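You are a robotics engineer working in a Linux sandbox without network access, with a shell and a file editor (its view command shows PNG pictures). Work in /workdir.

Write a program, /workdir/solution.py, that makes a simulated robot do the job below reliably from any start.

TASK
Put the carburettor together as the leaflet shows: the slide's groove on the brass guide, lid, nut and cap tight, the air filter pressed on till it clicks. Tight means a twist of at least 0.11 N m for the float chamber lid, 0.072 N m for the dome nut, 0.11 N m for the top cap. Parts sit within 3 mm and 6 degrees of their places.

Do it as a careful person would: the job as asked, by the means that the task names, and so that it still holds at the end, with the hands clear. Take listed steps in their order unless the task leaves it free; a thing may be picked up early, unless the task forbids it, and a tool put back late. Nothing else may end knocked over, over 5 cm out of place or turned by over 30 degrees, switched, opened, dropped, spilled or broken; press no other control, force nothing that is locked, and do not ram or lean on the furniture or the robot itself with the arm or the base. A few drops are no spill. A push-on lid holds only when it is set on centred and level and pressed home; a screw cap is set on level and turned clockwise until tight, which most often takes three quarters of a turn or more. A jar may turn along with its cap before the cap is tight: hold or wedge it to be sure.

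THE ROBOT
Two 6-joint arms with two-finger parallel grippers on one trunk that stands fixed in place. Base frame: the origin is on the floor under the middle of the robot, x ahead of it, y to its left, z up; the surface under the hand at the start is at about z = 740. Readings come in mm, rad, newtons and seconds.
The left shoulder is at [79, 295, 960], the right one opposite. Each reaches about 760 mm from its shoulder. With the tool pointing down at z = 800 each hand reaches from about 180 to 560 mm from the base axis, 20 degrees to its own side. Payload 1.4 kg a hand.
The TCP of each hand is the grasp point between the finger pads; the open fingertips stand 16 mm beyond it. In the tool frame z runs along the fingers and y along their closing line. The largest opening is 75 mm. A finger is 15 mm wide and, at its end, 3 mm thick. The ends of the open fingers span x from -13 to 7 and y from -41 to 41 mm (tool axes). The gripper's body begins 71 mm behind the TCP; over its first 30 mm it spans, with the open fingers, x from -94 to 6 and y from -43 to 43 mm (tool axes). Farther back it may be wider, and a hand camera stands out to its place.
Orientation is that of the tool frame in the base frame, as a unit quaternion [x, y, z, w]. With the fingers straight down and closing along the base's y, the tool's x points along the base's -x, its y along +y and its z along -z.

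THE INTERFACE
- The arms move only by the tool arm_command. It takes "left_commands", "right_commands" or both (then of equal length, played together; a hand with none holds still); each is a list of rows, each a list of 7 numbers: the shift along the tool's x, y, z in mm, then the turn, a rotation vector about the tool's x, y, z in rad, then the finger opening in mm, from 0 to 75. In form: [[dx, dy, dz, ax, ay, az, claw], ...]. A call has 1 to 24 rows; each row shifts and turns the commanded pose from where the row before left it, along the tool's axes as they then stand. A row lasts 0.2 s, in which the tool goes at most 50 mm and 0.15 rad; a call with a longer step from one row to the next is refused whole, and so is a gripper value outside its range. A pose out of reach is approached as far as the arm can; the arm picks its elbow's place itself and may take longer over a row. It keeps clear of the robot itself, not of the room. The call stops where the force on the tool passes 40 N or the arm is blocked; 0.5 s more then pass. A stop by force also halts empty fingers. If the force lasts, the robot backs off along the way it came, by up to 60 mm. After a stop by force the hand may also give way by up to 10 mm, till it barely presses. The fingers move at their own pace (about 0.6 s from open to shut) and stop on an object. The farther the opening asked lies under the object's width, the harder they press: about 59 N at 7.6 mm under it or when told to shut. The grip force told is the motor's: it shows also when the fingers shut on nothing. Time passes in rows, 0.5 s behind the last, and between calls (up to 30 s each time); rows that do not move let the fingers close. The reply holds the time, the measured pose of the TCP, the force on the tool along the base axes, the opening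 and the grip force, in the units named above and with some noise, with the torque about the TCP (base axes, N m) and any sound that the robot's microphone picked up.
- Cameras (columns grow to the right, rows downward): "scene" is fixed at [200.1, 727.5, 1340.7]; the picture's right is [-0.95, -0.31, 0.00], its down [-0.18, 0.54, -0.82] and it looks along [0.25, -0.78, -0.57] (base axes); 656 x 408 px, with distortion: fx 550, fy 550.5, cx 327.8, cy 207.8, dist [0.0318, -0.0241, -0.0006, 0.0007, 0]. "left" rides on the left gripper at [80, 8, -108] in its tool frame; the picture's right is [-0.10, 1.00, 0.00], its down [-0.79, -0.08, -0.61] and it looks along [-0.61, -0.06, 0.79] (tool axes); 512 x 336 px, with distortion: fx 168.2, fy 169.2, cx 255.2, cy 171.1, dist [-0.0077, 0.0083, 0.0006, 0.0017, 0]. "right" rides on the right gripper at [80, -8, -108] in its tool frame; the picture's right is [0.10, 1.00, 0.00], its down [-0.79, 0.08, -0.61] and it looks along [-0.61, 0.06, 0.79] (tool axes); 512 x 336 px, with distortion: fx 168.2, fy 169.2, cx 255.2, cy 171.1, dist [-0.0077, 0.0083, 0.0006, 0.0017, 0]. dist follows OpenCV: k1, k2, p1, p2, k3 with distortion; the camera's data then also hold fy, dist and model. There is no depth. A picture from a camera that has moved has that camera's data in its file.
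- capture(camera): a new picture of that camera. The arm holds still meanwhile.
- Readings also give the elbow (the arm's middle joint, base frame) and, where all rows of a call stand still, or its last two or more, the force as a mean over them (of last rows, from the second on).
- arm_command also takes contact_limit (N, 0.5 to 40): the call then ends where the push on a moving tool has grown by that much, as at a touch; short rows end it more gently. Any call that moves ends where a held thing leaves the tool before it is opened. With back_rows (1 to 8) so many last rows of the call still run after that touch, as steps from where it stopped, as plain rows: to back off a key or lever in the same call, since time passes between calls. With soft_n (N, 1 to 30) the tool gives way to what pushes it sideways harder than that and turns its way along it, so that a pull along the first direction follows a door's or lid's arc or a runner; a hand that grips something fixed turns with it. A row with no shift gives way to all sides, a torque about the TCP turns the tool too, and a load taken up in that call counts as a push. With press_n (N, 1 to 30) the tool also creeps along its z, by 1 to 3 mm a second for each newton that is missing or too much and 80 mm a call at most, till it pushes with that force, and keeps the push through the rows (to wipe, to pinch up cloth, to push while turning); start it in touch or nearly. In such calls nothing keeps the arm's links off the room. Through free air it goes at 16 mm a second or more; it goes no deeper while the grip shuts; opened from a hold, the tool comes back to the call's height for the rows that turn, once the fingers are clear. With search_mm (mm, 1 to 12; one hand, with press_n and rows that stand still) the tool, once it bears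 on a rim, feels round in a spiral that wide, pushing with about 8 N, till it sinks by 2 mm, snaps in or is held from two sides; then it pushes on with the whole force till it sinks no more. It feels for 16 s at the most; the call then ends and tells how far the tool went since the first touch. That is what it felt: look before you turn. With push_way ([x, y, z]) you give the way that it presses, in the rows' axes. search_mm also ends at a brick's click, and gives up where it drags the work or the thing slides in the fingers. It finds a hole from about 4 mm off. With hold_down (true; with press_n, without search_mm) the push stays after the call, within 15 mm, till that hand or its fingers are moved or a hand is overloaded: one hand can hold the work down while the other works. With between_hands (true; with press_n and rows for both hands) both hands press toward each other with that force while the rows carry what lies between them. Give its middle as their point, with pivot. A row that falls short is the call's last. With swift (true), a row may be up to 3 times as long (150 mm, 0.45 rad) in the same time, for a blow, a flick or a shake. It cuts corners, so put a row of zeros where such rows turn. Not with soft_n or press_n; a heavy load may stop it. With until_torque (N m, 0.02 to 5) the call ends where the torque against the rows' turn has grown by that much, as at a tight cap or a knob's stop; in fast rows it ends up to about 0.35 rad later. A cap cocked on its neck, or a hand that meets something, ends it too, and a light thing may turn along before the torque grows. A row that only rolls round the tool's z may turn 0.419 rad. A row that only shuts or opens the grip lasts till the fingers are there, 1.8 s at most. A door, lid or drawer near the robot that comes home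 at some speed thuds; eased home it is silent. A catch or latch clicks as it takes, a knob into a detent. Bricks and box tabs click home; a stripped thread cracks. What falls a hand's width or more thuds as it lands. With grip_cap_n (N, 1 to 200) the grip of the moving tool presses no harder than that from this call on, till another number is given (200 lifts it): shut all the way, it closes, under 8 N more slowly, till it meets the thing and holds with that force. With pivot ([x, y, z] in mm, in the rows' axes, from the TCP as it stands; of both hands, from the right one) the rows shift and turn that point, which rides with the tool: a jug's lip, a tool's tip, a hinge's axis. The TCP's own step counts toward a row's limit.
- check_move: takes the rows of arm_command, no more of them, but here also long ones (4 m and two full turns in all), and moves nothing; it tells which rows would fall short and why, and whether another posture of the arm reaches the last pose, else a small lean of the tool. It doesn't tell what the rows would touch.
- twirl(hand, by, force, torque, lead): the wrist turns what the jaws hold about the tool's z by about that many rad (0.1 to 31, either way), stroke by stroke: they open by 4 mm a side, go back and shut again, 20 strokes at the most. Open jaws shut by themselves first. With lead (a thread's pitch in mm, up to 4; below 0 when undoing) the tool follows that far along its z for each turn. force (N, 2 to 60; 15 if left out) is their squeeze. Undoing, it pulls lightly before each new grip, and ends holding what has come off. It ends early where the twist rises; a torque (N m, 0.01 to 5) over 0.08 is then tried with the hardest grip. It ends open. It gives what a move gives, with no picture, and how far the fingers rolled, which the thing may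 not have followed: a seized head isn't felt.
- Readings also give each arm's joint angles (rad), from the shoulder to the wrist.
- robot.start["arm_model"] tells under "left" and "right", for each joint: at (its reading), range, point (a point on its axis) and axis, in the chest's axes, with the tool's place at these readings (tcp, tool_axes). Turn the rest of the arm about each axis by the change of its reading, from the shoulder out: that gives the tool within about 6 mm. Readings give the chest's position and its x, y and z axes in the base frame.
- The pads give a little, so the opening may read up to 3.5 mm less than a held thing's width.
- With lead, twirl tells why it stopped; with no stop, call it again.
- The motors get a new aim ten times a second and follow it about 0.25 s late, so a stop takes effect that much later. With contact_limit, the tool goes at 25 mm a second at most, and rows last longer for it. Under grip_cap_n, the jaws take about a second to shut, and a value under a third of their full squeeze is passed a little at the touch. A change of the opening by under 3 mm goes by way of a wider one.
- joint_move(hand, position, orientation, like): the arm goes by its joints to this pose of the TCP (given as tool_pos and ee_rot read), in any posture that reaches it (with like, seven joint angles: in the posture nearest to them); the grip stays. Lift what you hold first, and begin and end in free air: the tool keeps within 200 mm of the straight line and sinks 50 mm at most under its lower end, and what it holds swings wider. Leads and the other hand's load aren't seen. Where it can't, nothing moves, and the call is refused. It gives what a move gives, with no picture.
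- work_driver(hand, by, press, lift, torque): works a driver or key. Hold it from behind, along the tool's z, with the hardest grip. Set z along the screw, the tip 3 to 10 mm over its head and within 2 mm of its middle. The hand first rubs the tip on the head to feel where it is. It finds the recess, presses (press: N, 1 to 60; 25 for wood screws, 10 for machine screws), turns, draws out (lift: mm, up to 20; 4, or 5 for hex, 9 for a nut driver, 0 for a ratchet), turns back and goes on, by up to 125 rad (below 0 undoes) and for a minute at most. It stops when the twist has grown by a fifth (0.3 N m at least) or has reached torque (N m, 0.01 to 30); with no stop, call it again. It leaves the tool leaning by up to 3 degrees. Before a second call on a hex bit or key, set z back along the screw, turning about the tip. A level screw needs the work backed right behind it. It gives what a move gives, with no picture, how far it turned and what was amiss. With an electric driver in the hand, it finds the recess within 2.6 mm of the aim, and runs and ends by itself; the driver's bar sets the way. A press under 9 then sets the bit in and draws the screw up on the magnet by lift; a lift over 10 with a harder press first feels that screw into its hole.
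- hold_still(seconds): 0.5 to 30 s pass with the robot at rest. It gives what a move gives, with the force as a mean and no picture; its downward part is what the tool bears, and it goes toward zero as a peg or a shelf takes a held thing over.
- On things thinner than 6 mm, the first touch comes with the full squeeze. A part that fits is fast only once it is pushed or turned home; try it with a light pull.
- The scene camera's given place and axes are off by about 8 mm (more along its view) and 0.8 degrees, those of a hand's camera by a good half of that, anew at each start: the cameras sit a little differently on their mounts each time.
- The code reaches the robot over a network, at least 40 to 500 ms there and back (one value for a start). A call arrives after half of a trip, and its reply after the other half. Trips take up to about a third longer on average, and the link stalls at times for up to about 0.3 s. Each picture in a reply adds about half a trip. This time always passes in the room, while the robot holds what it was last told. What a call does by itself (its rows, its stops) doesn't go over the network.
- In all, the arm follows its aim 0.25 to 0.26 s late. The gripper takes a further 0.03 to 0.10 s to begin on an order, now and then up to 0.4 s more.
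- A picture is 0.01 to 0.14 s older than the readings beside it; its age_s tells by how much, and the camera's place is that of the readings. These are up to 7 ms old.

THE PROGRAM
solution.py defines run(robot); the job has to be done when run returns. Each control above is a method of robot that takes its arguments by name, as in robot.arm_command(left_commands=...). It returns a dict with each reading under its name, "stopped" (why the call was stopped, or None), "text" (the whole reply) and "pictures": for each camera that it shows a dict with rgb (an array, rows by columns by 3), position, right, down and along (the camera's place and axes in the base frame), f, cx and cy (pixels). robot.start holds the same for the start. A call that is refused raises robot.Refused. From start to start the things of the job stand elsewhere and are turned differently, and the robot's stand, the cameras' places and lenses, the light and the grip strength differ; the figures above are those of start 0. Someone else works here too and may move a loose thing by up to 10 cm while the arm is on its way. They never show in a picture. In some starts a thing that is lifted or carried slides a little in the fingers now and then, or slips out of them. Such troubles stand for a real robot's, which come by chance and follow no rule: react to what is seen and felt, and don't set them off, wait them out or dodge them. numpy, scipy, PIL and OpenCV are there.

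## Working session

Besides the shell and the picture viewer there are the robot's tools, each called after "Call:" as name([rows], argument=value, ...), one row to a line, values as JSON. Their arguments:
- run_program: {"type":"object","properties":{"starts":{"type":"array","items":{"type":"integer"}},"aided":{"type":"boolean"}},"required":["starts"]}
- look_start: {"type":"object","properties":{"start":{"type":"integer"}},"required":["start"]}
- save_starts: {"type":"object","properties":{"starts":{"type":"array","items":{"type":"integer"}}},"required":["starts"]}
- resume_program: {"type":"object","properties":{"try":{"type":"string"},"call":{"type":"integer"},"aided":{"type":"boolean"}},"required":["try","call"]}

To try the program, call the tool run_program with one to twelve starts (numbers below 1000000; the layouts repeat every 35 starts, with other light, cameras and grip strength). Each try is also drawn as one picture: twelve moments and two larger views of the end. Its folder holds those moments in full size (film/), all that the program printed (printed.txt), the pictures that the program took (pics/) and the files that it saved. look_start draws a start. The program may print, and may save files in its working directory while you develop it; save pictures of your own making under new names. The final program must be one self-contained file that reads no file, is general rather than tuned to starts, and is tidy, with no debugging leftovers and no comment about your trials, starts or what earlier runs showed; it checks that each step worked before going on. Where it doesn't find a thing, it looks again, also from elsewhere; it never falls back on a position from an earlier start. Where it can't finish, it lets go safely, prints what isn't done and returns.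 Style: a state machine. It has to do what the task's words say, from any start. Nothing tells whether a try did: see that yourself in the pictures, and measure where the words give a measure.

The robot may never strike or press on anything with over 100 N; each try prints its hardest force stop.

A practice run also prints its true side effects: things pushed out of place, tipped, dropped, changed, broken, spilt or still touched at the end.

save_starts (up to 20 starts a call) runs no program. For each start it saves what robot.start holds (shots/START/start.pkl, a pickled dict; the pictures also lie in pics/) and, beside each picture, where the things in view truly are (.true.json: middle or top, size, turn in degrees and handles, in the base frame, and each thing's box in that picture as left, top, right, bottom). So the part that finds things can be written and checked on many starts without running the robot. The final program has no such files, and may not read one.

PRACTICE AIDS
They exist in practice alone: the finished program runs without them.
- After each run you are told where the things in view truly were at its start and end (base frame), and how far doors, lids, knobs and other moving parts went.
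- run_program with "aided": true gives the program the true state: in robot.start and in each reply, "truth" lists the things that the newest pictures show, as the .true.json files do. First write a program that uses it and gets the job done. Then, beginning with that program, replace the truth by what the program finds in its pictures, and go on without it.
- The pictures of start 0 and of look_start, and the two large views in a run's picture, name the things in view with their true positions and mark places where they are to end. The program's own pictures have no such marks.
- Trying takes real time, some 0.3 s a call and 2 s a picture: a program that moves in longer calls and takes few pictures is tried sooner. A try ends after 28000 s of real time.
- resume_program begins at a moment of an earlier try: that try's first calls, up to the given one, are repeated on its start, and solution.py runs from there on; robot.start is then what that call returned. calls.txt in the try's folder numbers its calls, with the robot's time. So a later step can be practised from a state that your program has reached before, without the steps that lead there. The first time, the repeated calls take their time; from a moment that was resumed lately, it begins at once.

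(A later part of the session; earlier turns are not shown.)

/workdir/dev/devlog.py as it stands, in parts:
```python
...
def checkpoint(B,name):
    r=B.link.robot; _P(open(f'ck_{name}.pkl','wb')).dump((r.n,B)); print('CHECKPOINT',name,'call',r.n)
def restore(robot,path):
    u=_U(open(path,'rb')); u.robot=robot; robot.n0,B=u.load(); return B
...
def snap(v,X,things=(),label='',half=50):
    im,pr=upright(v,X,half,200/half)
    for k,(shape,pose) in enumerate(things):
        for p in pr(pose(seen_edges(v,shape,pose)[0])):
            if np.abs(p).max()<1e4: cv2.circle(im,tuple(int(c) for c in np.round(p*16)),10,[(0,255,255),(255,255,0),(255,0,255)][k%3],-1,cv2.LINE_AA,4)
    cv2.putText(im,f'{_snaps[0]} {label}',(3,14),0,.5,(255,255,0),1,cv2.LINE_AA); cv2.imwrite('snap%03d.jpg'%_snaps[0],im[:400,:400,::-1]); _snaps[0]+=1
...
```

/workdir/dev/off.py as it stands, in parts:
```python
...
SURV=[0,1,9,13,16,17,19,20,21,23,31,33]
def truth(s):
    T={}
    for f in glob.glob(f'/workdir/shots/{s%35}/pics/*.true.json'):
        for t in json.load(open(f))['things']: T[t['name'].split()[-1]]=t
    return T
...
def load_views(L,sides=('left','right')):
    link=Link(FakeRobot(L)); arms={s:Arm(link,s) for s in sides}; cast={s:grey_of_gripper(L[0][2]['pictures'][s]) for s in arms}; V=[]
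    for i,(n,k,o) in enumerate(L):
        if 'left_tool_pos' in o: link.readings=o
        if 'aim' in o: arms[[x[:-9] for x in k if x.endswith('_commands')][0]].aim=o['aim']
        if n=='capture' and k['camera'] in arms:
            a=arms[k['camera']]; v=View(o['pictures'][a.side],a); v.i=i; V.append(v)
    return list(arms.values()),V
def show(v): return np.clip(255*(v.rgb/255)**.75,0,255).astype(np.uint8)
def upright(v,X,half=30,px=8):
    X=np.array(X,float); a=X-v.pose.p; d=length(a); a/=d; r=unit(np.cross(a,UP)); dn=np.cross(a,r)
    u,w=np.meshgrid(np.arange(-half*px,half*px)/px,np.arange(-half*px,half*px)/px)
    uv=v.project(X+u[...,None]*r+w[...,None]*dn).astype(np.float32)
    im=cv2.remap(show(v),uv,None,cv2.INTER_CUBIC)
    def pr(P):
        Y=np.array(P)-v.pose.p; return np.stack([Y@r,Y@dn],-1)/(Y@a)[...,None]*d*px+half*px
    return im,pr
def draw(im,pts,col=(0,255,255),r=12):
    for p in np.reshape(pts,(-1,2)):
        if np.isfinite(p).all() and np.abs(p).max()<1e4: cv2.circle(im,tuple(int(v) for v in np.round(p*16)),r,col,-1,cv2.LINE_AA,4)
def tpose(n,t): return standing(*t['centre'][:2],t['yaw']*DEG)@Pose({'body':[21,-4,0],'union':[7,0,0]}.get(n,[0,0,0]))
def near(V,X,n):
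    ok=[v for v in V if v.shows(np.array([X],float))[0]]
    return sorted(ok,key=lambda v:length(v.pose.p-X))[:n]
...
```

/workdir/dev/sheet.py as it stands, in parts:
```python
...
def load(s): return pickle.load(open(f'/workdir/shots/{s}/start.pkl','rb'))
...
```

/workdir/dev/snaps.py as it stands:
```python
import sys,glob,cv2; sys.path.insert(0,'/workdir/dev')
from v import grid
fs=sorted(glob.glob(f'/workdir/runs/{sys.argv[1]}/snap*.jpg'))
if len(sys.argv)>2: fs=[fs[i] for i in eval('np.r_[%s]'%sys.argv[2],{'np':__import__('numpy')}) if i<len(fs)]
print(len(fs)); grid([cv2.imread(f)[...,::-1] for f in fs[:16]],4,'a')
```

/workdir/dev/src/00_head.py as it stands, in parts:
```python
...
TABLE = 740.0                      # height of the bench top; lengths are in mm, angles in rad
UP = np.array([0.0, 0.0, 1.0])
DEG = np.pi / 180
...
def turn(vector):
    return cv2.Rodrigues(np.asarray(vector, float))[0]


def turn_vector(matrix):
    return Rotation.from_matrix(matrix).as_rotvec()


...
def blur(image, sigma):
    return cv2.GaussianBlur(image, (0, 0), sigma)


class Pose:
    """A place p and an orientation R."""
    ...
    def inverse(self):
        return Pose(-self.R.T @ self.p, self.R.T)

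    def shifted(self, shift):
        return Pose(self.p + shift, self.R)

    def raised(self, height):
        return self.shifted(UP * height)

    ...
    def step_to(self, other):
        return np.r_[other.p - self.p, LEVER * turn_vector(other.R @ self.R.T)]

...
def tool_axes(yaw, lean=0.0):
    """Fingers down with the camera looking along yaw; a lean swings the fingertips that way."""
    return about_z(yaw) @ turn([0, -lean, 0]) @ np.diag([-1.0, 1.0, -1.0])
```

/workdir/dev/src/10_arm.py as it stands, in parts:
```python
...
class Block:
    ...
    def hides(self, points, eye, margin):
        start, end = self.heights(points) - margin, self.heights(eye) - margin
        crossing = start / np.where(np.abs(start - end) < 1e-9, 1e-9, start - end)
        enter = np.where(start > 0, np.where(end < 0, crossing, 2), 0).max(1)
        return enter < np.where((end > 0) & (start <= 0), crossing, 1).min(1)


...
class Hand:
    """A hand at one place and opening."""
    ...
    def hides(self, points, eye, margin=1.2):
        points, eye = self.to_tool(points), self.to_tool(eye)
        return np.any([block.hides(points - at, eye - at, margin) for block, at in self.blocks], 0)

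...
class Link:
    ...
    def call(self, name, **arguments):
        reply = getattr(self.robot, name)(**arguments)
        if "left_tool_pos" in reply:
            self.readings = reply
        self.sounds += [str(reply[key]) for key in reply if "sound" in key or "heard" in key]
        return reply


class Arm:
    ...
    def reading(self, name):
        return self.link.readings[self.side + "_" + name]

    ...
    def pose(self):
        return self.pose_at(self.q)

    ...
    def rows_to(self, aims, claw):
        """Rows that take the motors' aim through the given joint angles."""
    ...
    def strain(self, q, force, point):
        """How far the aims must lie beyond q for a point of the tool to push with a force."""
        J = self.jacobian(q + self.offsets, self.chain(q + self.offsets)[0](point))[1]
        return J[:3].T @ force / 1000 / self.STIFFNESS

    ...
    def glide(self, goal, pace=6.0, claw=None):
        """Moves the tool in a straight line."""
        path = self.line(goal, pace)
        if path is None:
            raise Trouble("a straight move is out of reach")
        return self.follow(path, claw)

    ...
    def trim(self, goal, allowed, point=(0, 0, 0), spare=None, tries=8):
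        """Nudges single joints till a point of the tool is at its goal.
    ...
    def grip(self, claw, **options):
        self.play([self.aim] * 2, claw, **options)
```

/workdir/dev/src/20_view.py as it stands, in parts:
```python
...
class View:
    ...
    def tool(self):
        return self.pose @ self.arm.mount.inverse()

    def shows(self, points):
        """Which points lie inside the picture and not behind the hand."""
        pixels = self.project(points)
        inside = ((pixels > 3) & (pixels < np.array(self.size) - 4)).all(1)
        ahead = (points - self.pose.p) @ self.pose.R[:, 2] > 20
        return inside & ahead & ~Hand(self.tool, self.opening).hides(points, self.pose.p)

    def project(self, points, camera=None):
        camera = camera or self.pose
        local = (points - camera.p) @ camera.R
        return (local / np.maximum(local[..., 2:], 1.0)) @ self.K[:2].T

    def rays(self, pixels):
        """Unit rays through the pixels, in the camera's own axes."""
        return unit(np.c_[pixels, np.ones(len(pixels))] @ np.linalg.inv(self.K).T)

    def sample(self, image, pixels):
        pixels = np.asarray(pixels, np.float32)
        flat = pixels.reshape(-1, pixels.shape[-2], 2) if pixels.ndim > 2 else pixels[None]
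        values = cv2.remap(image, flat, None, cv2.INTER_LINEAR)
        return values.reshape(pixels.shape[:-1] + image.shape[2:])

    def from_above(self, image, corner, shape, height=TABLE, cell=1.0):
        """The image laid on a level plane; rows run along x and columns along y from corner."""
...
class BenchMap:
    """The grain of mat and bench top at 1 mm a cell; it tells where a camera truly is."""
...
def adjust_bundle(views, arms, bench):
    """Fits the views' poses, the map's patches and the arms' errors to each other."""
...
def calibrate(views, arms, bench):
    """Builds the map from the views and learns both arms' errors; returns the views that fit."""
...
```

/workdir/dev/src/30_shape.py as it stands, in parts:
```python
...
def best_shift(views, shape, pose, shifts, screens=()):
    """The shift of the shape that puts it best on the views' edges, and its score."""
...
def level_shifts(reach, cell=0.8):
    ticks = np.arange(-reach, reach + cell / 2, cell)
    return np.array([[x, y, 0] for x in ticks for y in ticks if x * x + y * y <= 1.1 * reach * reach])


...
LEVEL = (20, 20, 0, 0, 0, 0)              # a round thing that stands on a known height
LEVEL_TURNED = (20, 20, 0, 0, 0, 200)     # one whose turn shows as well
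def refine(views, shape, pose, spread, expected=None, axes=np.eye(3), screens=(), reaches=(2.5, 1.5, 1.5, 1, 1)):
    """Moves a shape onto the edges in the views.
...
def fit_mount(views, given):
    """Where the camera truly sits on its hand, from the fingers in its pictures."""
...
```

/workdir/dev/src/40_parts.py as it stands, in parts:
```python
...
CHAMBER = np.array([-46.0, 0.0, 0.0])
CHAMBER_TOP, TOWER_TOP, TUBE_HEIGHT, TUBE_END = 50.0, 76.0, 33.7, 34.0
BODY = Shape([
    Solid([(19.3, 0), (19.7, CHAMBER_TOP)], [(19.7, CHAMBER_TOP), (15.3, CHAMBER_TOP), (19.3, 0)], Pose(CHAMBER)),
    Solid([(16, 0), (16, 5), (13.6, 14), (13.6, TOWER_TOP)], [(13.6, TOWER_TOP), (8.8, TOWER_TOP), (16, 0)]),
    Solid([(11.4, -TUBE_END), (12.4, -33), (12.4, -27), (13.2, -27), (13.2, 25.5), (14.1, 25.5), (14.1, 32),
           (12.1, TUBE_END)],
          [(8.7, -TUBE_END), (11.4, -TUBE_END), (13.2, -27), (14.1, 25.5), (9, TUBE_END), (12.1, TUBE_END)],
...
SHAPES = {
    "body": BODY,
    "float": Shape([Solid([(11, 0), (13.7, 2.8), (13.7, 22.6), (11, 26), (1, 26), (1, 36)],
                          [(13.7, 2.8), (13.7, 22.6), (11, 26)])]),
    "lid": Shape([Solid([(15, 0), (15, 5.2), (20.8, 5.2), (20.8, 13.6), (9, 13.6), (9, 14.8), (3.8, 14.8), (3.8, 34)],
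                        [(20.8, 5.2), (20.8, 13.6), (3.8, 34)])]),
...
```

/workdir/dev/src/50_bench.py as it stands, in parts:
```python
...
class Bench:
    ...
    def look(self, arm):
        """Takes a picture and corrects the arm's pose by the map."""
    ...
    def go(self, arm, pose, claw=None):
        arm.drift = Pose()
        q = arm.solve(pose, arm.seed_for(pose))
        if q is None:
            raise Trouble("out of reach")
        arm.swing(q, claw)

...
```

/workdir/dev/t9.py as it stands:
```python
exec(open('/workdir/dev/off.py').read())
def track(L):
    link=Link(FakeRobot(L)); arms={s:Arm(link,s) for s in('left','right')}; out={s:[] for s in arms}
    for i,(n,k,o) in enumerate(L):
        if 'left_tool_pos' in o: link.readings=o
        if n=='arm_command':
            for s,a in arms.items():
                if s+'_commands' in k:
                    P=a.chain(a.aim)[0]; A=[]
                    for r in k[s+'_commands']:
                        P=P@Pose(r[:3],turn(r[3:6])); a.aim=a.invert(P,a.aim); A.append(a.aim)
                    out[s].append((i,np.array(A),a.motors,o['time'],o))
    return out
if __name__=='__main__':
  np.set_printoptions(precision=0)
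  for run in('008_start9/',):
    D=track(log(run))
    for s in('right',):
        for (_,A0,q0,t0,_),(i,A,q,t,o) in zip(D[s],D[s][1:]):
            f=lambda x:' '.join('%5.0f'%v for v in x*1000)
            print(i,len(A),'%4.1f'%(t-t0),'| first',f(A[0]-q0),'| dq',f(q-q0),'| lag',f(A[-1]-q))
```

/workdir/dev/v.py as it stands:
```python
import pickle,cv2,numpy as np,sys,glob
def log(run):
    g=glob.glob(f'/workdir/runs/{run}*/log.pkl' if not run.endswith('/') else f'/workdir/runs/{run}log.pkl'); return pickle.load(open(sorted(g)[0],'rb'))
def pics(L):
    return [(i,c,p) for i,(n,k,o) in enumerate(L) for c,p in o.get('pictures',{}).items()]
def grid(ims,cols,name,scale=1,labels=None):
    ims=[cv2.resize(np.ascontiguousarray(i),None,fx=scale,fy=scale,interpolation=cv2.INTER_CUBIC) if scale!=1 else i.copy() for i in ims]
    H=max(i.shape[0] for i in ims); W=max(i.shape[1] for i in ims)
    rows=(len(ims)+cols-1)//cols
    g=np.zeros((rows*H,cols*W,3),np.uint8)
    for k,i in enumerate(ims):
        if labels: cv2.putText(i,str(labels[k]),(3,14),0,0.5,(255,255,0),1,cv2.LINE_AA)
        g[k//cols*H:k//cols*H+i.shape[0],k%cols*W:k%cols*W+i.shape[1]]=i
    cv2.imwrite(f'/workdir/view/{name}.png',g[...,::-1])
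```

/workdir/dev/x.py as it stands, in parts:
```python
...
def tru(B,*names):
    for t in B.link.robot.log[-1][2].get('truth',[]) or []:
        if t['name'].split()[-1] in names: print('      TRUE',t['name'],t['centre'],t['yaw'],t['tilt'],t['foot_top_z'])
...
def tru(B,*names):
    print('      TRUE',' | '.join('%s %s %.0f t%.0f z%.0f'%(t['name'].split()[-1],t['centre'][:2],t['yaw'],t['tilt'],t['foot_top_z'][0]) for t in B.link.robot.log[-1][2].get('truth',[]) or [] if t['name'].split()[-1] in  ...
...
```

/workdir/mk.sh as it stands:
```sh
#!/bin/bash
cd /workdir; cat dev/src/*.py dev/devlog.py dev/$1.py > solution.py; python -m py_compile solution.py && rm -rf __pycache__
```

```bash
cd /workdir; head -5 runs/030_start0/printed.txt; python dev/snaps.py 030_start0
```

```text
body [424.49  81.73 740.  ] 118.33245240033901 0.4166445952420122
    lifted t 1154.4 p [421.02  85.11 859.11] tilt 0.7 F [-0.9  0.9 -6.8] T [-0.07  0.04  0.02] op 32.3 58.8 lag [  4. -58. -45.  34.   7.   8.]
      TRUE body [420.0, 64.0] 119 t2 z772
   lower [828.3 828.3] xy [ 0.05 -0.12] F [ 3.  -0.7  5.8]
body [373.59  85.71 740.  ] 24.863294419259432 0.43505880231914823
6
```

View /workdir/view/a.png

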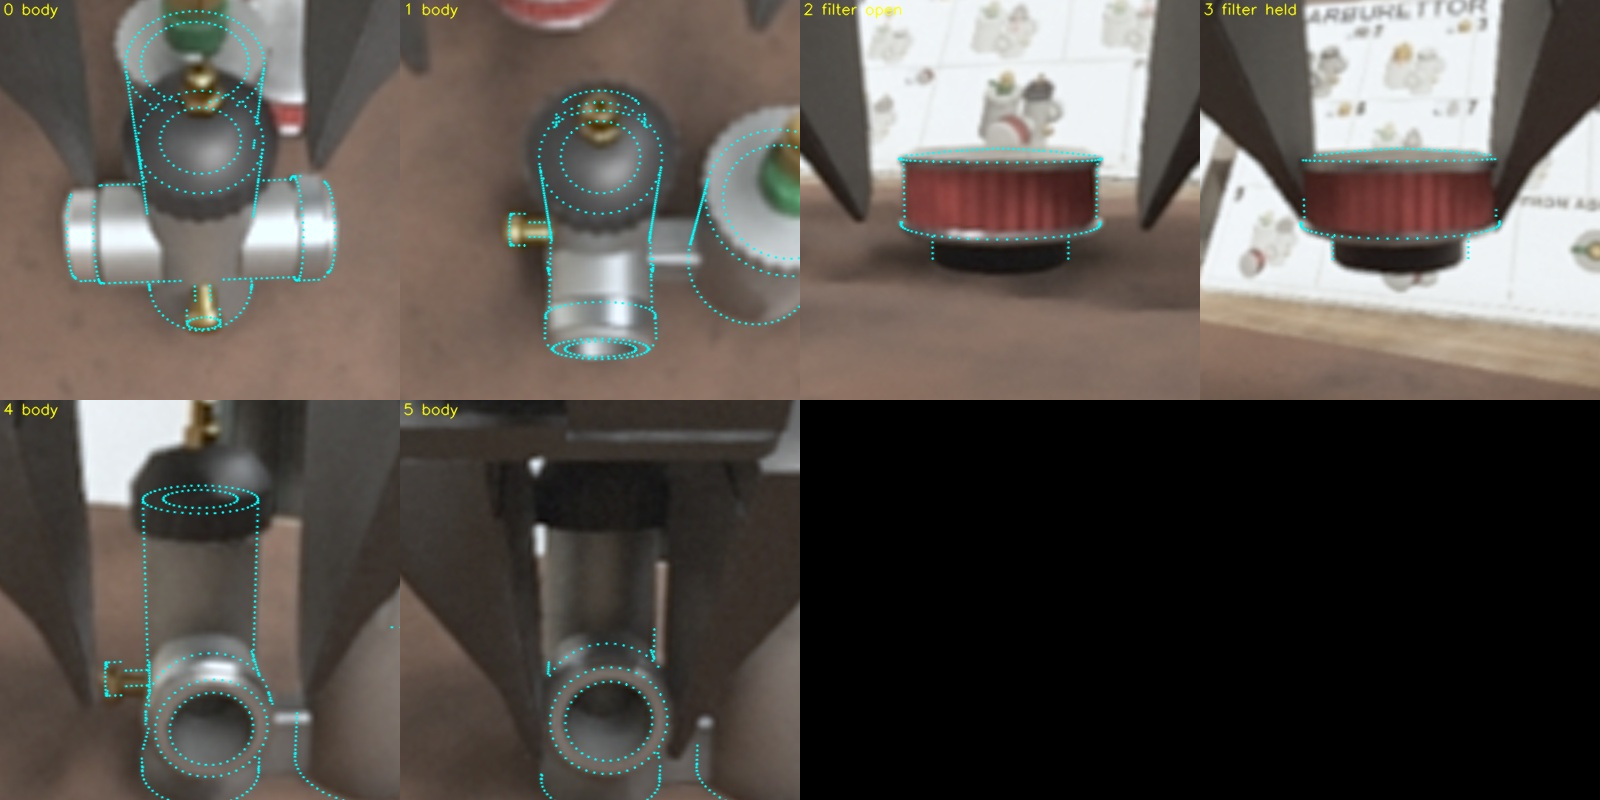

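```bash
cd /workdir/dev; cat >> x.py <<'E'
def together(B,aims):
    rows={a.side+'_commands':a.rows_to(A,a.claw) for a,A in aims.items()}; n=max(map(len,rows.values()))
    for a,A in aims.items(): r=rows[a.side+'_commands']; r+=[[0]*6+[a.claw]]*(n-len(r)); a.aim=A[-1]
    return B.link.call('arm_command',**rows)
E
cat > e16.py <<'E'
exec(open('/workdir/dev/x.py').read())
def main(robot):
    B=restore(robot,'/workdir/runs/030_start0/ck_braced.pkl'); L,R=B.arms; H=B.H; S=SHAPES['filter']
    v=B.look(R); P,sh=refine([v],S,v.tool@H,(3,.3,3,0,6,0),axes=v.tool.R); H=v.tool.inverse()@P; print('H',H.p,turn_vector(H.R),sh,P([0,0,14])); tru(B,'filter')
    def goal(gap):
        P=B.places['body']; T=tool_axes(P.yaw-np.pi/2,-40*DEG); ax=T@H.R[:,2]; c=np.cross(ax,-P.R[:,1]); T=turn(c)@T
        return Pose(P([0,-TUBE_END-gap,TUBE_HEIGHT])-T@H.p,T)
    th=[(SHAPES['lid'],Pose(CHAMBER+[0,0,45])),(SHAPES['cap'],Pose([0,0,70]))]
    B.go(R,goal(30).raised(50)); R.glide(goal(20),8)
    def see(label):
        v=B.look(R); P0=B.places['body']; P,sh=refine([v],BODY,P0,LEVEL_TURNED,screens=[(S,v.tool@H)]+[(s,P0@p) for s,p in th]); B.places['body']=P
        print(label,v.located,P0.step_to(P),'%.2f'%sh,'filter in body',(P.inverse()@v.tool@H).p,P.R.T@v.tool.R@H.R[:,2]); snap(v,P([0,-34,33]),[(BODY,P),(S,v.tool@H)],label); tru(B,'filter','body')
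    see('far'); R.glide(goal(4),4); see('near'); print(R.trim(goal(4),(1,1,.6,1.5,1.5,1.5),H.p,tries=5)); see('trimmed')
    checkpoint(B,'filternear')
    R.glide(goal(-8),3); see('touch')
    P=B.places['body']; d=P.R[:,1]; ptL=L.pose.inverse()(P([0,26,TUBE_HEIGHT])); qL,qR=L.q,R.q; last=0
    for F in(5,10,15,20,25):
        Fs=list(np.linspace(last,F,5)[1:])+[F]; last=F
        together(B,{R:[qR+R.bias+R.strain(qR,d*f,H.p) for f in Fs],L:[qL+L.bias+L.strain(qL,-d*f,ptL) for f in Fs]})
        print('F',F,R.reading('ft_force'),L.reading('ft_force'),P.inverse()(R.pose(H.p)),P.inverse()(L.pose(ptL)),B.link.sounds)
        if B.link.sounds: break
    see('pushed')
    qL,qR=L.q,R.q; together(B,{R:list(np.linspace(R.aim,qR+R.bias,6)[1:]),L:list(np.linspace(L.aim,qL+L.bias,6)[1:])}); see('relaxed')
    R.grip(66); R.glide(R.pose.shifted(-R.pose.R[:,2]*50),8); L.grip(40); L.glide(L.pose.shifted(-L.pose.R[:,2]*60),8); see('free')
    checkpoint(B,'done')
E
../mk.sh e16
```

```text
(no output)
```

Call:
resume_program(try="030_start0", call=623, aided=true)

```text
start 0: the program ran to its end; ended at 1253 s after 20 calls; force stops 0; side effects: none; picture: runs/031_start0/film.png
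truly, at the start (base frame, mm): carburettor body middle [416.0, 129.0, 778.0], turned 180.0 degrees; brass float middle [384.0, -61.0, 758.0], turned 13.0 degrees; fuel union middle [295.0, 170.0, 745.0], turned 158.0 degrees; throttle slide middle [287.0, -36.0, 757.0], turned 119.0 degrees; slide spring middle [496.0, -111.0, 755.0], turned -169.0 degrees; float chamber lid middle [266.0, 62.0, 757.0], turned 159.0 degrees; dome nut middle [509.0, 177.0, 748.0], turned 75.0 degrees; top cap middle [523.0, -29.0, 754.0], turned -26.0 degrees; air filter middle [431.0, 10.0, 754.0], turned -180.0 degrees; sprocket middle [525.0, 390.0, 761.0], turned -70.0 degrees; wheel hub middle [525.0, 555.0, 768.0], turned -90.0 degrees
truly, at the end (base frame, mm): carburettor body middle [348.0, 81.0, 778.0], turned 25.0 degrees; fuel union middle [320.0, 63.0, 807.0], turned 34.0 degrees; float chamber lid middle [326.0, 67.0, 802.0], turned 81.0 degrees; dome nut middle [326.0, 67.0, 822.0], turned -143.0 degrees; top cap middle [368.0, 86.0, 825.0], turned -70.0 degrees; air filter middle [385.0, 49.0, 774.0], turned 25.0 degrees; sprocket middle [525.0, 390.0, 761.0], turned -70.0 degrees; carburettor leaflet middle [753.0, 73.0, 873.0], turned -86.0 degrees
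H [13.44  0.19 15.37] [ 0.38 -2.26 -0.19] 0.6279782330674039 [408.69 -47.8  874.29]
      TRUE filter [400.0, -46.0] 145 t50 z844
far 273 [ 0.1  -0.13  0.    0.    0.   -2.64] 0.47 filter in body [  0.56 -55.9   34.5 ] [ 0.01 -1.   -0.  ]
      TRUE body [348.0, 81.0] 25 t0 z740 | filter [397.0, 24.0] 18 t91 z749
near 258 [-0.11  0.09  0.    0.    0.   -1.72] 0.35 filter in body [ -0.55 -38.96  27.57] [ 0.01 -1.    0.01]
      TRUE body [348.0, 81.0] 25 t0 z740 | filter [389.0, 39.0] 21 t91 z742
True
trimmed 268 [0.05 0.16 0.   0.   0.   0.5 ] 0.40 filter in body [  0.29 -38.41  34.55] [-0.   -1.   -0.03]
      TRUE body [348.0, 81.0] 25 t0 z740 | filter [390.0, 39.0] 7 t93 z748
CHECKPOINT filternear call 632
touch 244 [-0.08 -0.23  0.    0.    0.    0.25] 0.40 filter in body [  0.4  -28.98  30.17] [-0.01 -1.    0.  ]
      TRUE body [348.0, 81.0] 25 t0 z740 | filter [386.0, 48.0] 19 t91 z745
  [635] arm_command {'heard': 'snap'}
F 5 [0.0, -4.5, -2.0] [0.6, 4.0, -0.1] [  0.33 -27.    30.14] [ 0.26 25.59 34.11] ['snap']
pushed 238 [-0.37  0.38  0.    0.    0.   -1.29] 0.37 filter in body [  0.26 -28.05  30.57] [ 0. -1.  0.]
      TRUE body [348.0, 81.0] 25 t0 z740 | filter [385.0, 49.0] 19 t91 z745
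relaxed 246 [-0.55  1.1   0.    0.    0.    2.54] 0.42 filter in body [  0.   -29.31  30.65] [-0.01 -1.    0.  ]
      TRUE body [348.0, 81.0] 25 t0 z740 | filter [385.0, 49.0] 19 t91 z745
free 307 [0.19 0.24 0.   0.   0.   4.25] 0.36 filter in body [ -0.79 -61.31  73.04] [-0.03 -1.   -0.01]
      TRUE body [348.0, 81.0] 25 t0 z740 | filter [385.0, 49.0] 25 t90 z746
CHECKPOINT done call 643
calls 643 pics 8 real 67 s cpu 3
```

```bash
cd /workdir; head -c 1500 runs/031_start0/printed.txt; python dev/snaps.py 031_start0
```

```text
H [13.44  0.19 15.37] [ 0.38 -2.26 -0.19] 0.6279782330674039 [408.69 -47.8  874.29]
      TRUE filter [400.0, -46.0] 145 t50 z844
far 273 [ 0.1  -0.13  0.    0.    0.   -2.64] 0.47 filter in body [  0.56 -55.9   34.5 ] [ 0.01 -1.   -0.  ]
      TRUE body [348.0, 81.0] 25 t0 z740 | filter [397.0, 24.0] 18 t91 z749
near 258 [-0.11  0.09  0.    0.    0.   -1.72] 0.35 filter in body [ -0.55 -38.96  27.57] [ 0.01 -1.    0.01]
      TRUE body [348.0, 81.0] 25 t0 z740 | filter [389.0, 39.0] 21 t91 z742
True
trimmed 268 [0.05 0.16 0.   0.   0.   0.5 ] 0.40 filter in body [  0.29 -38.41  34.55] [-0.   -1.   -0.03]
      TRUE body [348.0, 81.0] 25 t0 z740 | filter [390.0, 39.0] 7 t93 z748
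CHECKPOINT filternear call 632
touch 244 [-0.08 -0.23  0.    0.    0.    0.25] 0.40 filter in body [  0.4  -28.98  30.17] [-0.01 -1.    0.  ]
      TRUE body [348.0, 81.0] 25 t0 z740 | filter [386.0, 48.0] 19 t91 z745
  [635] arm_command {'heard': 'snap'}
F 5 [0.0, -4.5, -2.0] [0.6, 4.0, -0.1] [  0.33 -27.    30.14] [ 0.26 25.59 34.11] ['snap']
pushed 238 [-0.37  0.38  0.    0.    0.   -1.29] 0.37 filter in body [  0.26 -28.05  30.57] [ 0. -1.  0.]
      TRUE body [348.0, 81.0] 25 t0 z740 | filter [385.0, 49.0] 19 t91 z745
relaxed 246 [-0.55  1.1   0.    0.    0.    2.54] 0.42 filter in body [  0.   -29.31  30.65] [-0.01 -1.    0.  ]
      TRUE body [348.0, 81.0] 25 t0 z740 | filter [385.0, 49.0] 19 t91 z745
free 307 [0.19 0.24 0.   0.   0.   4.25] 0.36 filter in body [ -0.79 -61.31  73.04] [-0.03 -1.7
```

```bash
cd /workdir
cd dev; cat t10.py | head -12; cat >> off.py <<'E'
def survey(s):
    arms,V=load_views(log('007_start%d/'%s)); A,poses=pickle.load(open('/workdir/dev/cal%d.pkl'%s,'rb'))
    for a,(e,m) in zip(arms,A): a.errors=e; a.seen_mount=Pose(*m) if isinstance(m,tuple) else m
    for v,p in zip(V,poses): v.pose=Pose(*p) if isinstance(p,tuple) else p
    return arms,V
E
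python - <<'E'
from off import *
A,poses=pickle.load(open('/workdir/dev/cal0.pkl','rb')); print(type(A[0][1]),type(poses[0]),len(poses))
E
```

```text
exec(open('/workdir/dev/t9.py').read().split("if __name__")[0])
L=log('009_start9/'); D=track(L); link=Link(FakeRobot(L))
for s in D:
    a=Arm(link,s); X=[];Y=[]
    for i,A,q,t,o in D[s]:
        J=a.jacobian(q)[1]; tau=J.T@np.r_[np.array(o[s+'_ft_force'])/1000,np.array(o[s+'_ft_torque'])/LEVER]
        X.append(-tau/a.STIFFNESS);Y.append(A[-1]-q)
    X=np.array(X);Y=np.array(Y); k=(X*Y).sum(0)/(X*X).sum(0); print(s,k,1000*(Y-X).mean(0),1000*(Y-X).std(0))
L=log('012_start0/')
for i in (16,17,18): print(L[i][0],L[i][2]['text'][-900:] if L[i][0]!='x' else '', L[i][1] if L[i][0]=='joint_move' else '')Traceback (most recent call last):
  File "<stdin>", line 2, in <module>
KeyError: 0
```

```bash
cd /workdir/dev; grep -l "cal%d\|cal{" *.py; python - <<'E'
from off import *
A,poses=pickle.load(open('/workdir/dev/cal0.pkl','rb')); print(type(A[0][1]),poses.keys(),type(list(poses.values())[0]))
E
cat t2.py
```

```text
fing.py
flex.py
off.py
t7.py
<class 'off.Pose'> dict_keys([10, 4, 27, 21, 6, 33, 16, 23, 8, 30, 25, 13]) <class 'off.Pose'>
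exec(open('/workdir/dev/common.py').read())
from scipy.optimize import least_squares
L=log('005'); K=Kin(L[0][2],'left'); D=pickle.load(open('/workdir/dev/poses005.pkl','rb'))
rows=[]
for i,p,R in D:
    o=L[i-1][2]; c=Cam(L[i][2]['pictures']['left']); pt,Rt=pose(o,'left'); rows.append((i,jq(o,'left'),o['qc'],c,p,R))
c=Cam(L[0][2]['pictures']['left']); pt,Rt=K.p,K.R; mp=Rt.T@(c.p-pt); mR=Rt.T@c.R; print(mp)
def model(x,q,qc,c,mode):
    pt,Rt,J,P,A=K.fk(q,True)
    dq=x[:6]/1000
    if mode>=1:
        hand=pt+Rt@[-44,0,-130]; ms=[(P[1]+P[2])/2,(P[2]+P[3])/2,P[4],hand]
        tg=[sum(m*np.cross(b-P[j],[0,0,-9.81e-3])@A[j] for m,b,first in zip([1.2,1.0,0.7,0.9],ms,[1,2,3,5]) if j<=first) for j in range(6)]
        dq=dq+np.array(tg)*x[16:22]/1000
    if mode>=2: dq=dq+np.tanh((qc-q)/0.008)*x[22:28]/1000
    p,R=K.fk(q+dq); dR=R@Rt.T; cp=p+dR@(c.p-pt)+R@x[6:9]; cR=Rot.from_rotvec(R@x[9:12]/1000).as_matrix()@dR@c.R
    G=rz(x[14]/1000); cp=[400,50,740]+(1+x[15]/1000)*(G@(cp-[400,50,740]))+[x[12],x[13],0]
    return cp,G@cR
for mode in range(3):
    def res(x,raw=False):
        r=[]
        for i,q,qc,c,p,R in rows:
            cp,cR=model(x,q,qc,c,mode); r.append(np.r_[p-cp,200*Rot.from_matrix(R@cR.T).as_rotvec()])
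        return np.array(r) if raw else np.r_[np.ravel(r),x*.01]
    s=least_squares(res,np.zeros(28),loss='soft_l1'); r=res(s.x,True); print(mode,'rms',r.std(0),'\n dq',s.x[:6],'mount',s.x[6:12],'gauge',s.x[12:16],'sag',s.x[16:22],'back',s.x[22:])
```

```bash
cd /workdir/dev; python - <<'E'
s=open('off.py').read(); s=s[:s.index('def survey(s)')]+'''def survey(s):
    arms,V=load_views(log('007_start%d/'%s)); A,poses=pickle.load(open('/workdir/dev/cal%d.pkl'%s,'rb'))
    for a,(e,m) in zip(arms,A): a.errors=e; a.seen_mount=Pose(*m)
    V=[v for v in V if v.i in poses]
    for v in V: v.pose=Pose(*poses[v.i])
    return arms,V
def true_places(s): return {n:Pose(*p) for n,p in pickle.load(open('/workdir/dev/places%d.pkl'%s,'rb')).items()}
'''
open('off.py','w').write(s)
E
cat > t13.py <<'E'
from off import *
for s in map(int,sys.argv[1:]):
    t=time.time(); arms,V=load_views(log('007_start%d/'%s)); M=BenchMap()
    for a in arms: a.seen_mount=fit_mount([v for v in V if v.arm is a],a.seen_mount)
    V=calibrate(V,arms,M); adjust_bundle(V,arms,M)
    pickle.dump(([(a.errors,(a.seen_mount.p,a.seen_mount.R)) for a in arms],{v.i:(v.pose.p,v.pose.R) for v in V}),open('cal%d.pkl'%s,'wb'))
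    T=truth(s); off=np.zeros(3); PL={}; out=''
    for n in('filter','body','lid','float','cap','union','nut','slide','spring'):
        if n not in T: out+=' NO '+n; continue
        P=tpose(n,T[n]); W=near(V,P.p+[0,0,15],6)
        Q,sc=best_shift(W,SHAPES[n],P.shifted(off),level_shifts(22 if n=='filter' else 5,1.1)); Q,sh=refine(W,SHAPES[n],Q,LEVEL_TURNED if n in('body','union') else LEVEL)
        if n=='filter': off=Q.p-P.p
        PL[n]=(Q.p,Q.R); out+=' %s %.2f/%.2f'%(n,sc,sh)
    pickle.dump(PL,open('places%d.pkl'%s,'wb')); print(s,len(V),off[:2],out,'%.0fs'%(time.time()-t))
E
export OMP_NUM_THREADS=1; python t13.py 0 1 9 13 16 17 & python t13.py 19 20 21 23 31 33; wait
```

```text
19 12 [-6.83 -1.36]  filter 0.61/0.76 body 0.42/0.55 lid 0.46/0.62 float 0.32/0.54 cap 0.54/0.67 union 0.42/0.74 nut 0.32/0.43 slide 0.43/0.57 spring 0.45/0.62 10s
20 12 [-5.98  0.38]  filter 0.56/0.70 body 0.41/0.54 lid 0.51/0.68 float 0.31/0.63 cap 0.49/0.78 union 0.46/0.80 nut 0.34/0.45 slide 0.42/0.58 spring 0.37/0.53 9s
21 12 [-4.14 -1.93]  filter 0.48/0.72 body 0.45/0.57 lid 0.57/0.71 float 0.40/0.64 cap 0.40/0.65 union 0.46/0.78 nut 0.34/0.47 slide 0.45/0.54 spring 0.46/0.66 10s
23 12 [5.22 1.15]  filter 0.62/0.74 body 0.40/0.53 lid 0.38/0.58 float 0.33/0.60 cap 0.51/0.80 union 0.36/0.66 nut 0.44/0.60 slide 0.46/0.60 spring 0.41/0.56 10s
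31 12 [-1.51 -1.46]  filter 0.60/0.61 body 0.37/0.44 lid 0.33/0.51 float 0.38/0.57 cap 0.52/0.63 union 0.37/0.58 nut 0.29/0.33 slide 0.40/0.55 spring 0.32/0.55 10s
33 12 [ 0.96 -0.62]  filter 0.56/0.77 body 0.38/0.54 lid 0.52/0.70 float 0.35/0.61 cap 0.52/0.70 union 0.37/0.74 nut 0.38/0.44 slide 0.37/0.58 spring 0.35/0.54 11s
0 12 [6.39 0.3 ]  filter 0.60/0.71 body 0.42/0.53 lid 0.53/0.64 float 0.47/0.54 cap 0.59/0.78 union 0.36/0.68 nut 0.47/0.56 slide 0.45/0.65 spring 0.44/0.62 10s
1 12 [16.16  1.18]  filter 0.55/0.72 body 0.41/0.58 lid 0.53/0.71 float 0.43/0.64 cap 0.50/0.72 union 0.40/0.70 nut 0.44/0.58 slide 0.42/0.52 spring 0.38/0.56 10s
9 12 [ 2.76 -1.9 ]  filter 0.57/0.66 body 0.39/0.45 lid 0.51/0.63 float 0.47/0.54 cap 0.53/0.74 union 0.39/0.65 nut 0.40/0.36 slide 0.36/0.52 spring 0.39/0.55 10s
13 12 [8.04 4.29]  filter 0.59/0.72 body 0.44/0.53 lid 0.53/0.55 float 0.46/0.61 cap 0.61/0.67 union 0.40/0.72 nut 0.36/0.45 slide 0.47/0.59 spring 0.41/0.59 11s
16 12 [-9.67 -4.36]  filter 0.57/0.66 body 0.45/0.50 lid 0.49/0.57 float 0.40/0.63 cap 0.55/0.76 union 0.40/0.62 nut 0.32/0.46 slide 0.39/0.68 spring 0.44/0.66 10s
17 12 [10.92 -1.41]  filter 0.61/0.71 body 0.41/0.47 lid 0.47/0.63 float 0.42/0.51 cap 0.55/0.78 union 0.44/0.73 nut 0.43/0.42 slide 0.37/0.46 spring 0.34/0.49 11s
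```

```bash
cd /workdir/dev; cat > t14.py <<'E'
from off import *
ims=[]
for s in(1,20,31,9,16,33):
    arms,V=survey(s); tot=np.zeros(BenchMap.SHAPE+(3,)); w=np.zeros(BenchMap.SHAPE); fg=w.copy()
    for v in V:
        ys,xs=np.mgrid[:v.size[1]:4,:v.size[0]:4]; pts=v.pose(v.rays(np.c_[xs.ravel(),ys.ravel()])*300)
        free=cv2.resize((~Hand(v.tool,v.opening).hides(pts,v.pose.p,3)).reshape(xs.shape).astype(np.float32),v.size)*v.valid
        both,d=v.from_above(np.dstack([free,v.bench]).astype(np.float32),BenchMap.CORNER,BenchMap.SHAPE,TABLE+5); rgb,_=v.from_above(v.rgb,BenchMap.CORNER,BenchMap.SHAPE,TABLE+5)
        k=(both[...,0]>.99)/d**2*(d<600); w+=k; fg+=k*(1-both[...,1]); tot+=rgb*k[...,None]
    im=np.clip(255*(tot/(w[...,None]+1e-12)/255)**.7,0,255).astype(np.uint8); oc=(fg/(w+1e-12))
    im[...,2]=np.where(oc>.8,255,im[...,2]); im=np.ascontiguousarray(im[::-1,::-1])
    for n,P in true_places(s).items(): cv2.circle(im,(int(799-(P.p[1]+400)),int(699-(P.p[0]-100))),24,(0,255,0),1)
    ims.append(cv2.resize(im,None,fx=.66,fy=.66,interpolation=cv2.INTER_AREA))
grid(ims,3,'a',labels=[1,20,31,9,16,33])
E
python t14.py
```

```text
(no output)
```

View /workdir/view/a.png

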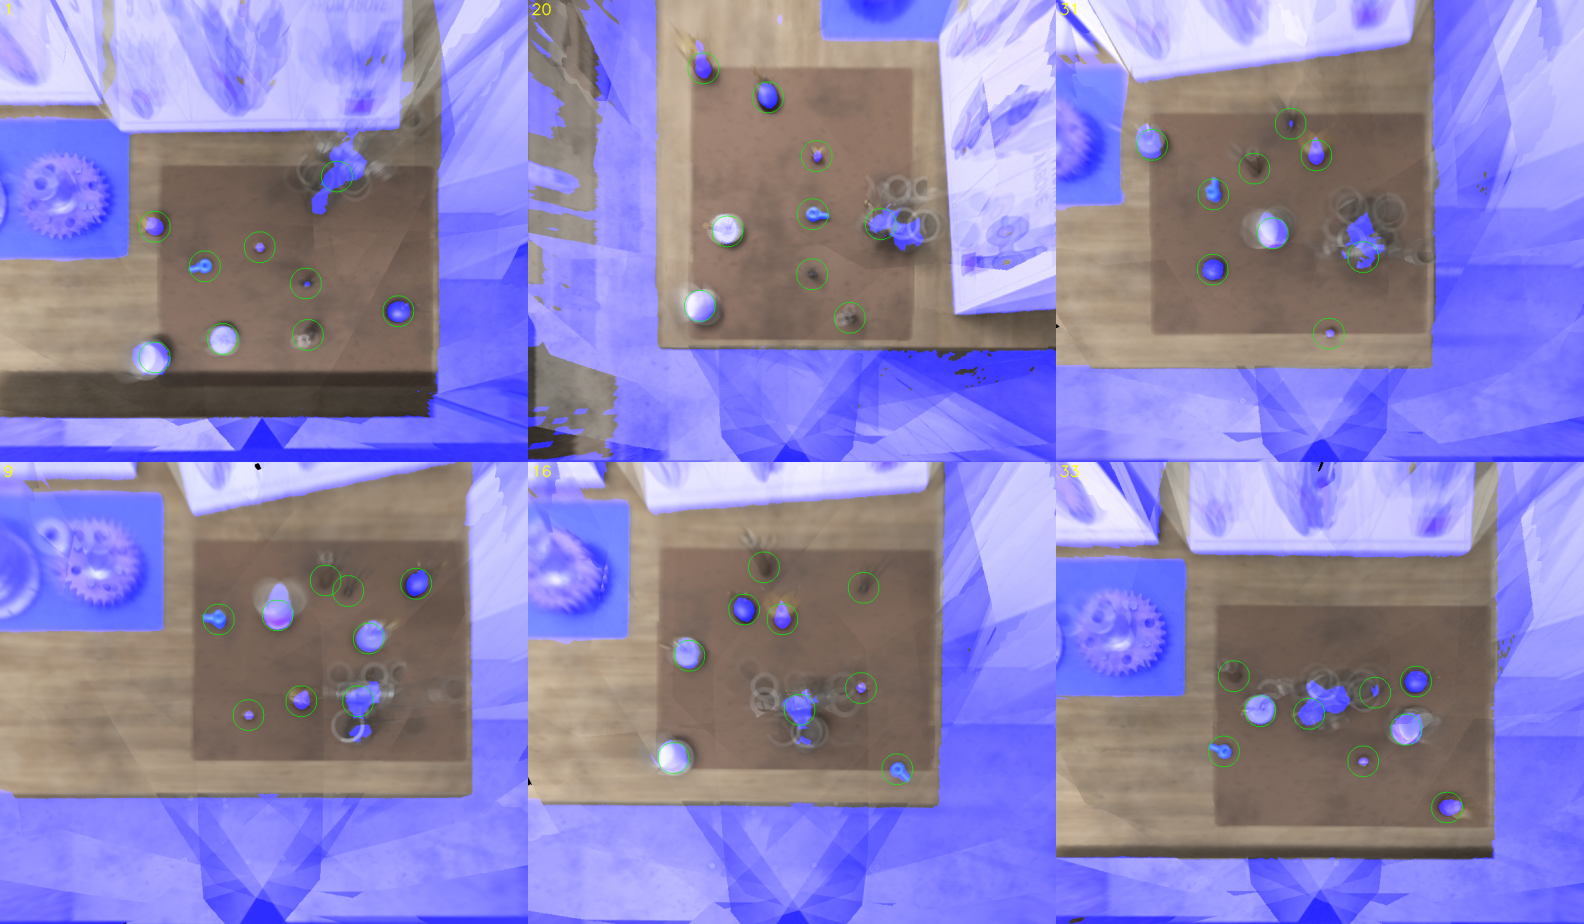

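```bash
cd /workdir/dev; cat > t15.py <<'E'
from off import *
import cv2
MARKS={'filter':[(27,18)],'lid':[(13.6,17)],'cap':[(10,12)],'float':[(20,10),(8,10)],'nut':[(7,4.5)],'union':[(8,7)],'slide':[(30,6.5),(12,6)],'spring':[(26,4),(10,4)],'body':[(76,12),(30,12)],'mat':[(0,8)]}
D={}; ims=[]
for s in SURV:
    arms,V=survey(s); PL=true_places(s); PL['mat']=PL['lid'].shifted([0,0,0])
    for v in V:
        m=v.bench.astype(np.float32); v.rel=v.light-blur(v.light*m,10)/(blur(m,10)+1e-3)*(blur(m,10)>1e-2)-np.median(v.light[v.bench>0])*(blur(m,10)<=1e-2)
    for n,ms in MARKS.items():
        if n=='mat': continue
        for k,(h,r) in enumerate(ms):
            X=PL[n]([[x*r,y*r,h] for x in np.linspace(-1,1,7) for y in np.linspace(-1,1,7) if x*x+y*y<=1])
            for v in near(V,X[0],5):
                px=v.project(X[v.shows(X)]); D.setdefault((n,h),[]).append(np.c_[v.sample(v.red,px),v.sample(v.yellow,px),v.sample(v.rel,px)])
    if s in(9,31,20):
      for n in('slide','spring','nut','float'):
        for v in near(V,PL[n].p+UP*15,3): ims.append(upright(v,PL[n].p+UP*15,30,2.2)[0])
for k,d in D.items():
    d=np.vstack(d); print(k,'red',np.percentile(d[:,0],[10,50,90]),'yel',np.percentile(d[:,1],[10,50,90]),'rel',np.percentile(d[:,2],[10,50,90]))
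grid(ims,12,'a')
E
python t15.py
```

```text
('filter', 27) red [-0.02  0.    0.02] yel [-0.02  0.01  0.05] rel [0.43 0.77 1.23]
('lid', 13.6) red [-0.02  0.    0.07] yel [-0.01  0.03  0.21] rel [0.19 0.65 1.1 ]
('cap', 10) red [-0.01  0.01  0.1 ] yel [-0.02 -0.    0.2 ] rel [-0.53 -0.15  0.41]
('float', 20) red [0.09 0.21 0.25] yel [0.4  0.6  0.69] rel [-0.12  0.47  1.06]
('float', 8) red [0.14 0.29 0.39] yel [0.52 0.64 0.77] rel [-0.51  0.09  1.  ]
('nut', 7) red [0.1  0.2  0.28] yel [0.33 0.55 0.71] rel [-0.26  0.25  0.98]
('union', 8) red [-0.89 -0.61 -0.42] yel [0.3  0.42 0.6 ] rel [-0.96  0.2   0.56]
('slide', 30) red [-0.01  0.04  0.09] yel [-0.02  0.06  0.11] rel [-0.32  0.25  1.03]
('slide', 12) red [0.01 0.25 0.29] yel [0.01 0.17 0.21] rel [-0.36 -0.12  0.53]
('spring', 26) red [0.08 0.13 0.18] yel [0.08 0.11 0.15] rel [-0.63 -0.21  0.03]
('spring', 10) red [0.06 0.11 0.16] yel [0.07 0.1  0.13] rel [-0.66 -0.32 -0.01]
('body', 76) red [-0.03 -0.01  0.02] yel [-0.01  0.02  0.05] rel [-0.87  0.12  0.91]
('body', 30) red [-0.02  0.02  0.09] yel [-0.    0.03  0.09] rel [-0.13  0.34  1.01]
```

View /workdir/view/a.png

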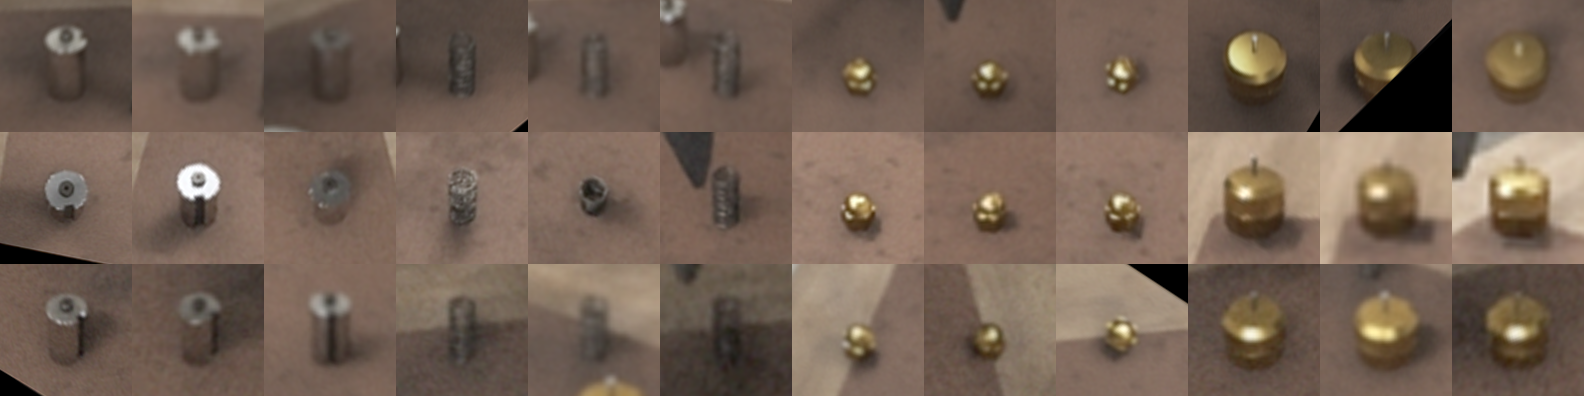

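```bash
cd /workdir/dev; cat > t16.py <<'E'
from off import *
ims=[]
for s,k in((9,(7,10)),(33,(7,10)),(20,(7,10))):
    arms,V=survey(s)
    for i in k:
        v=V[i if i!=10 else 8]; im=show(v)
        for x in range(200,801,100):
            for y in(-300,-400,-500):
                p=v.project(np.array([[x,y,740.]]))[0]
                if (np.array([x,y,740])-v.pose.p)@v.pose.R[:,2]>20 and abs(p).max()<600: draw(im,p,(255,0,0),30); cv2.putText(im,'%d,%d'%(x/100,-y/100),tuple(p.astype(int)),0,.35,(0,255,255),1)
        ims.append(im)
grid(ims,3,'a')
E
python t16.py
```

```text
(no output)
```

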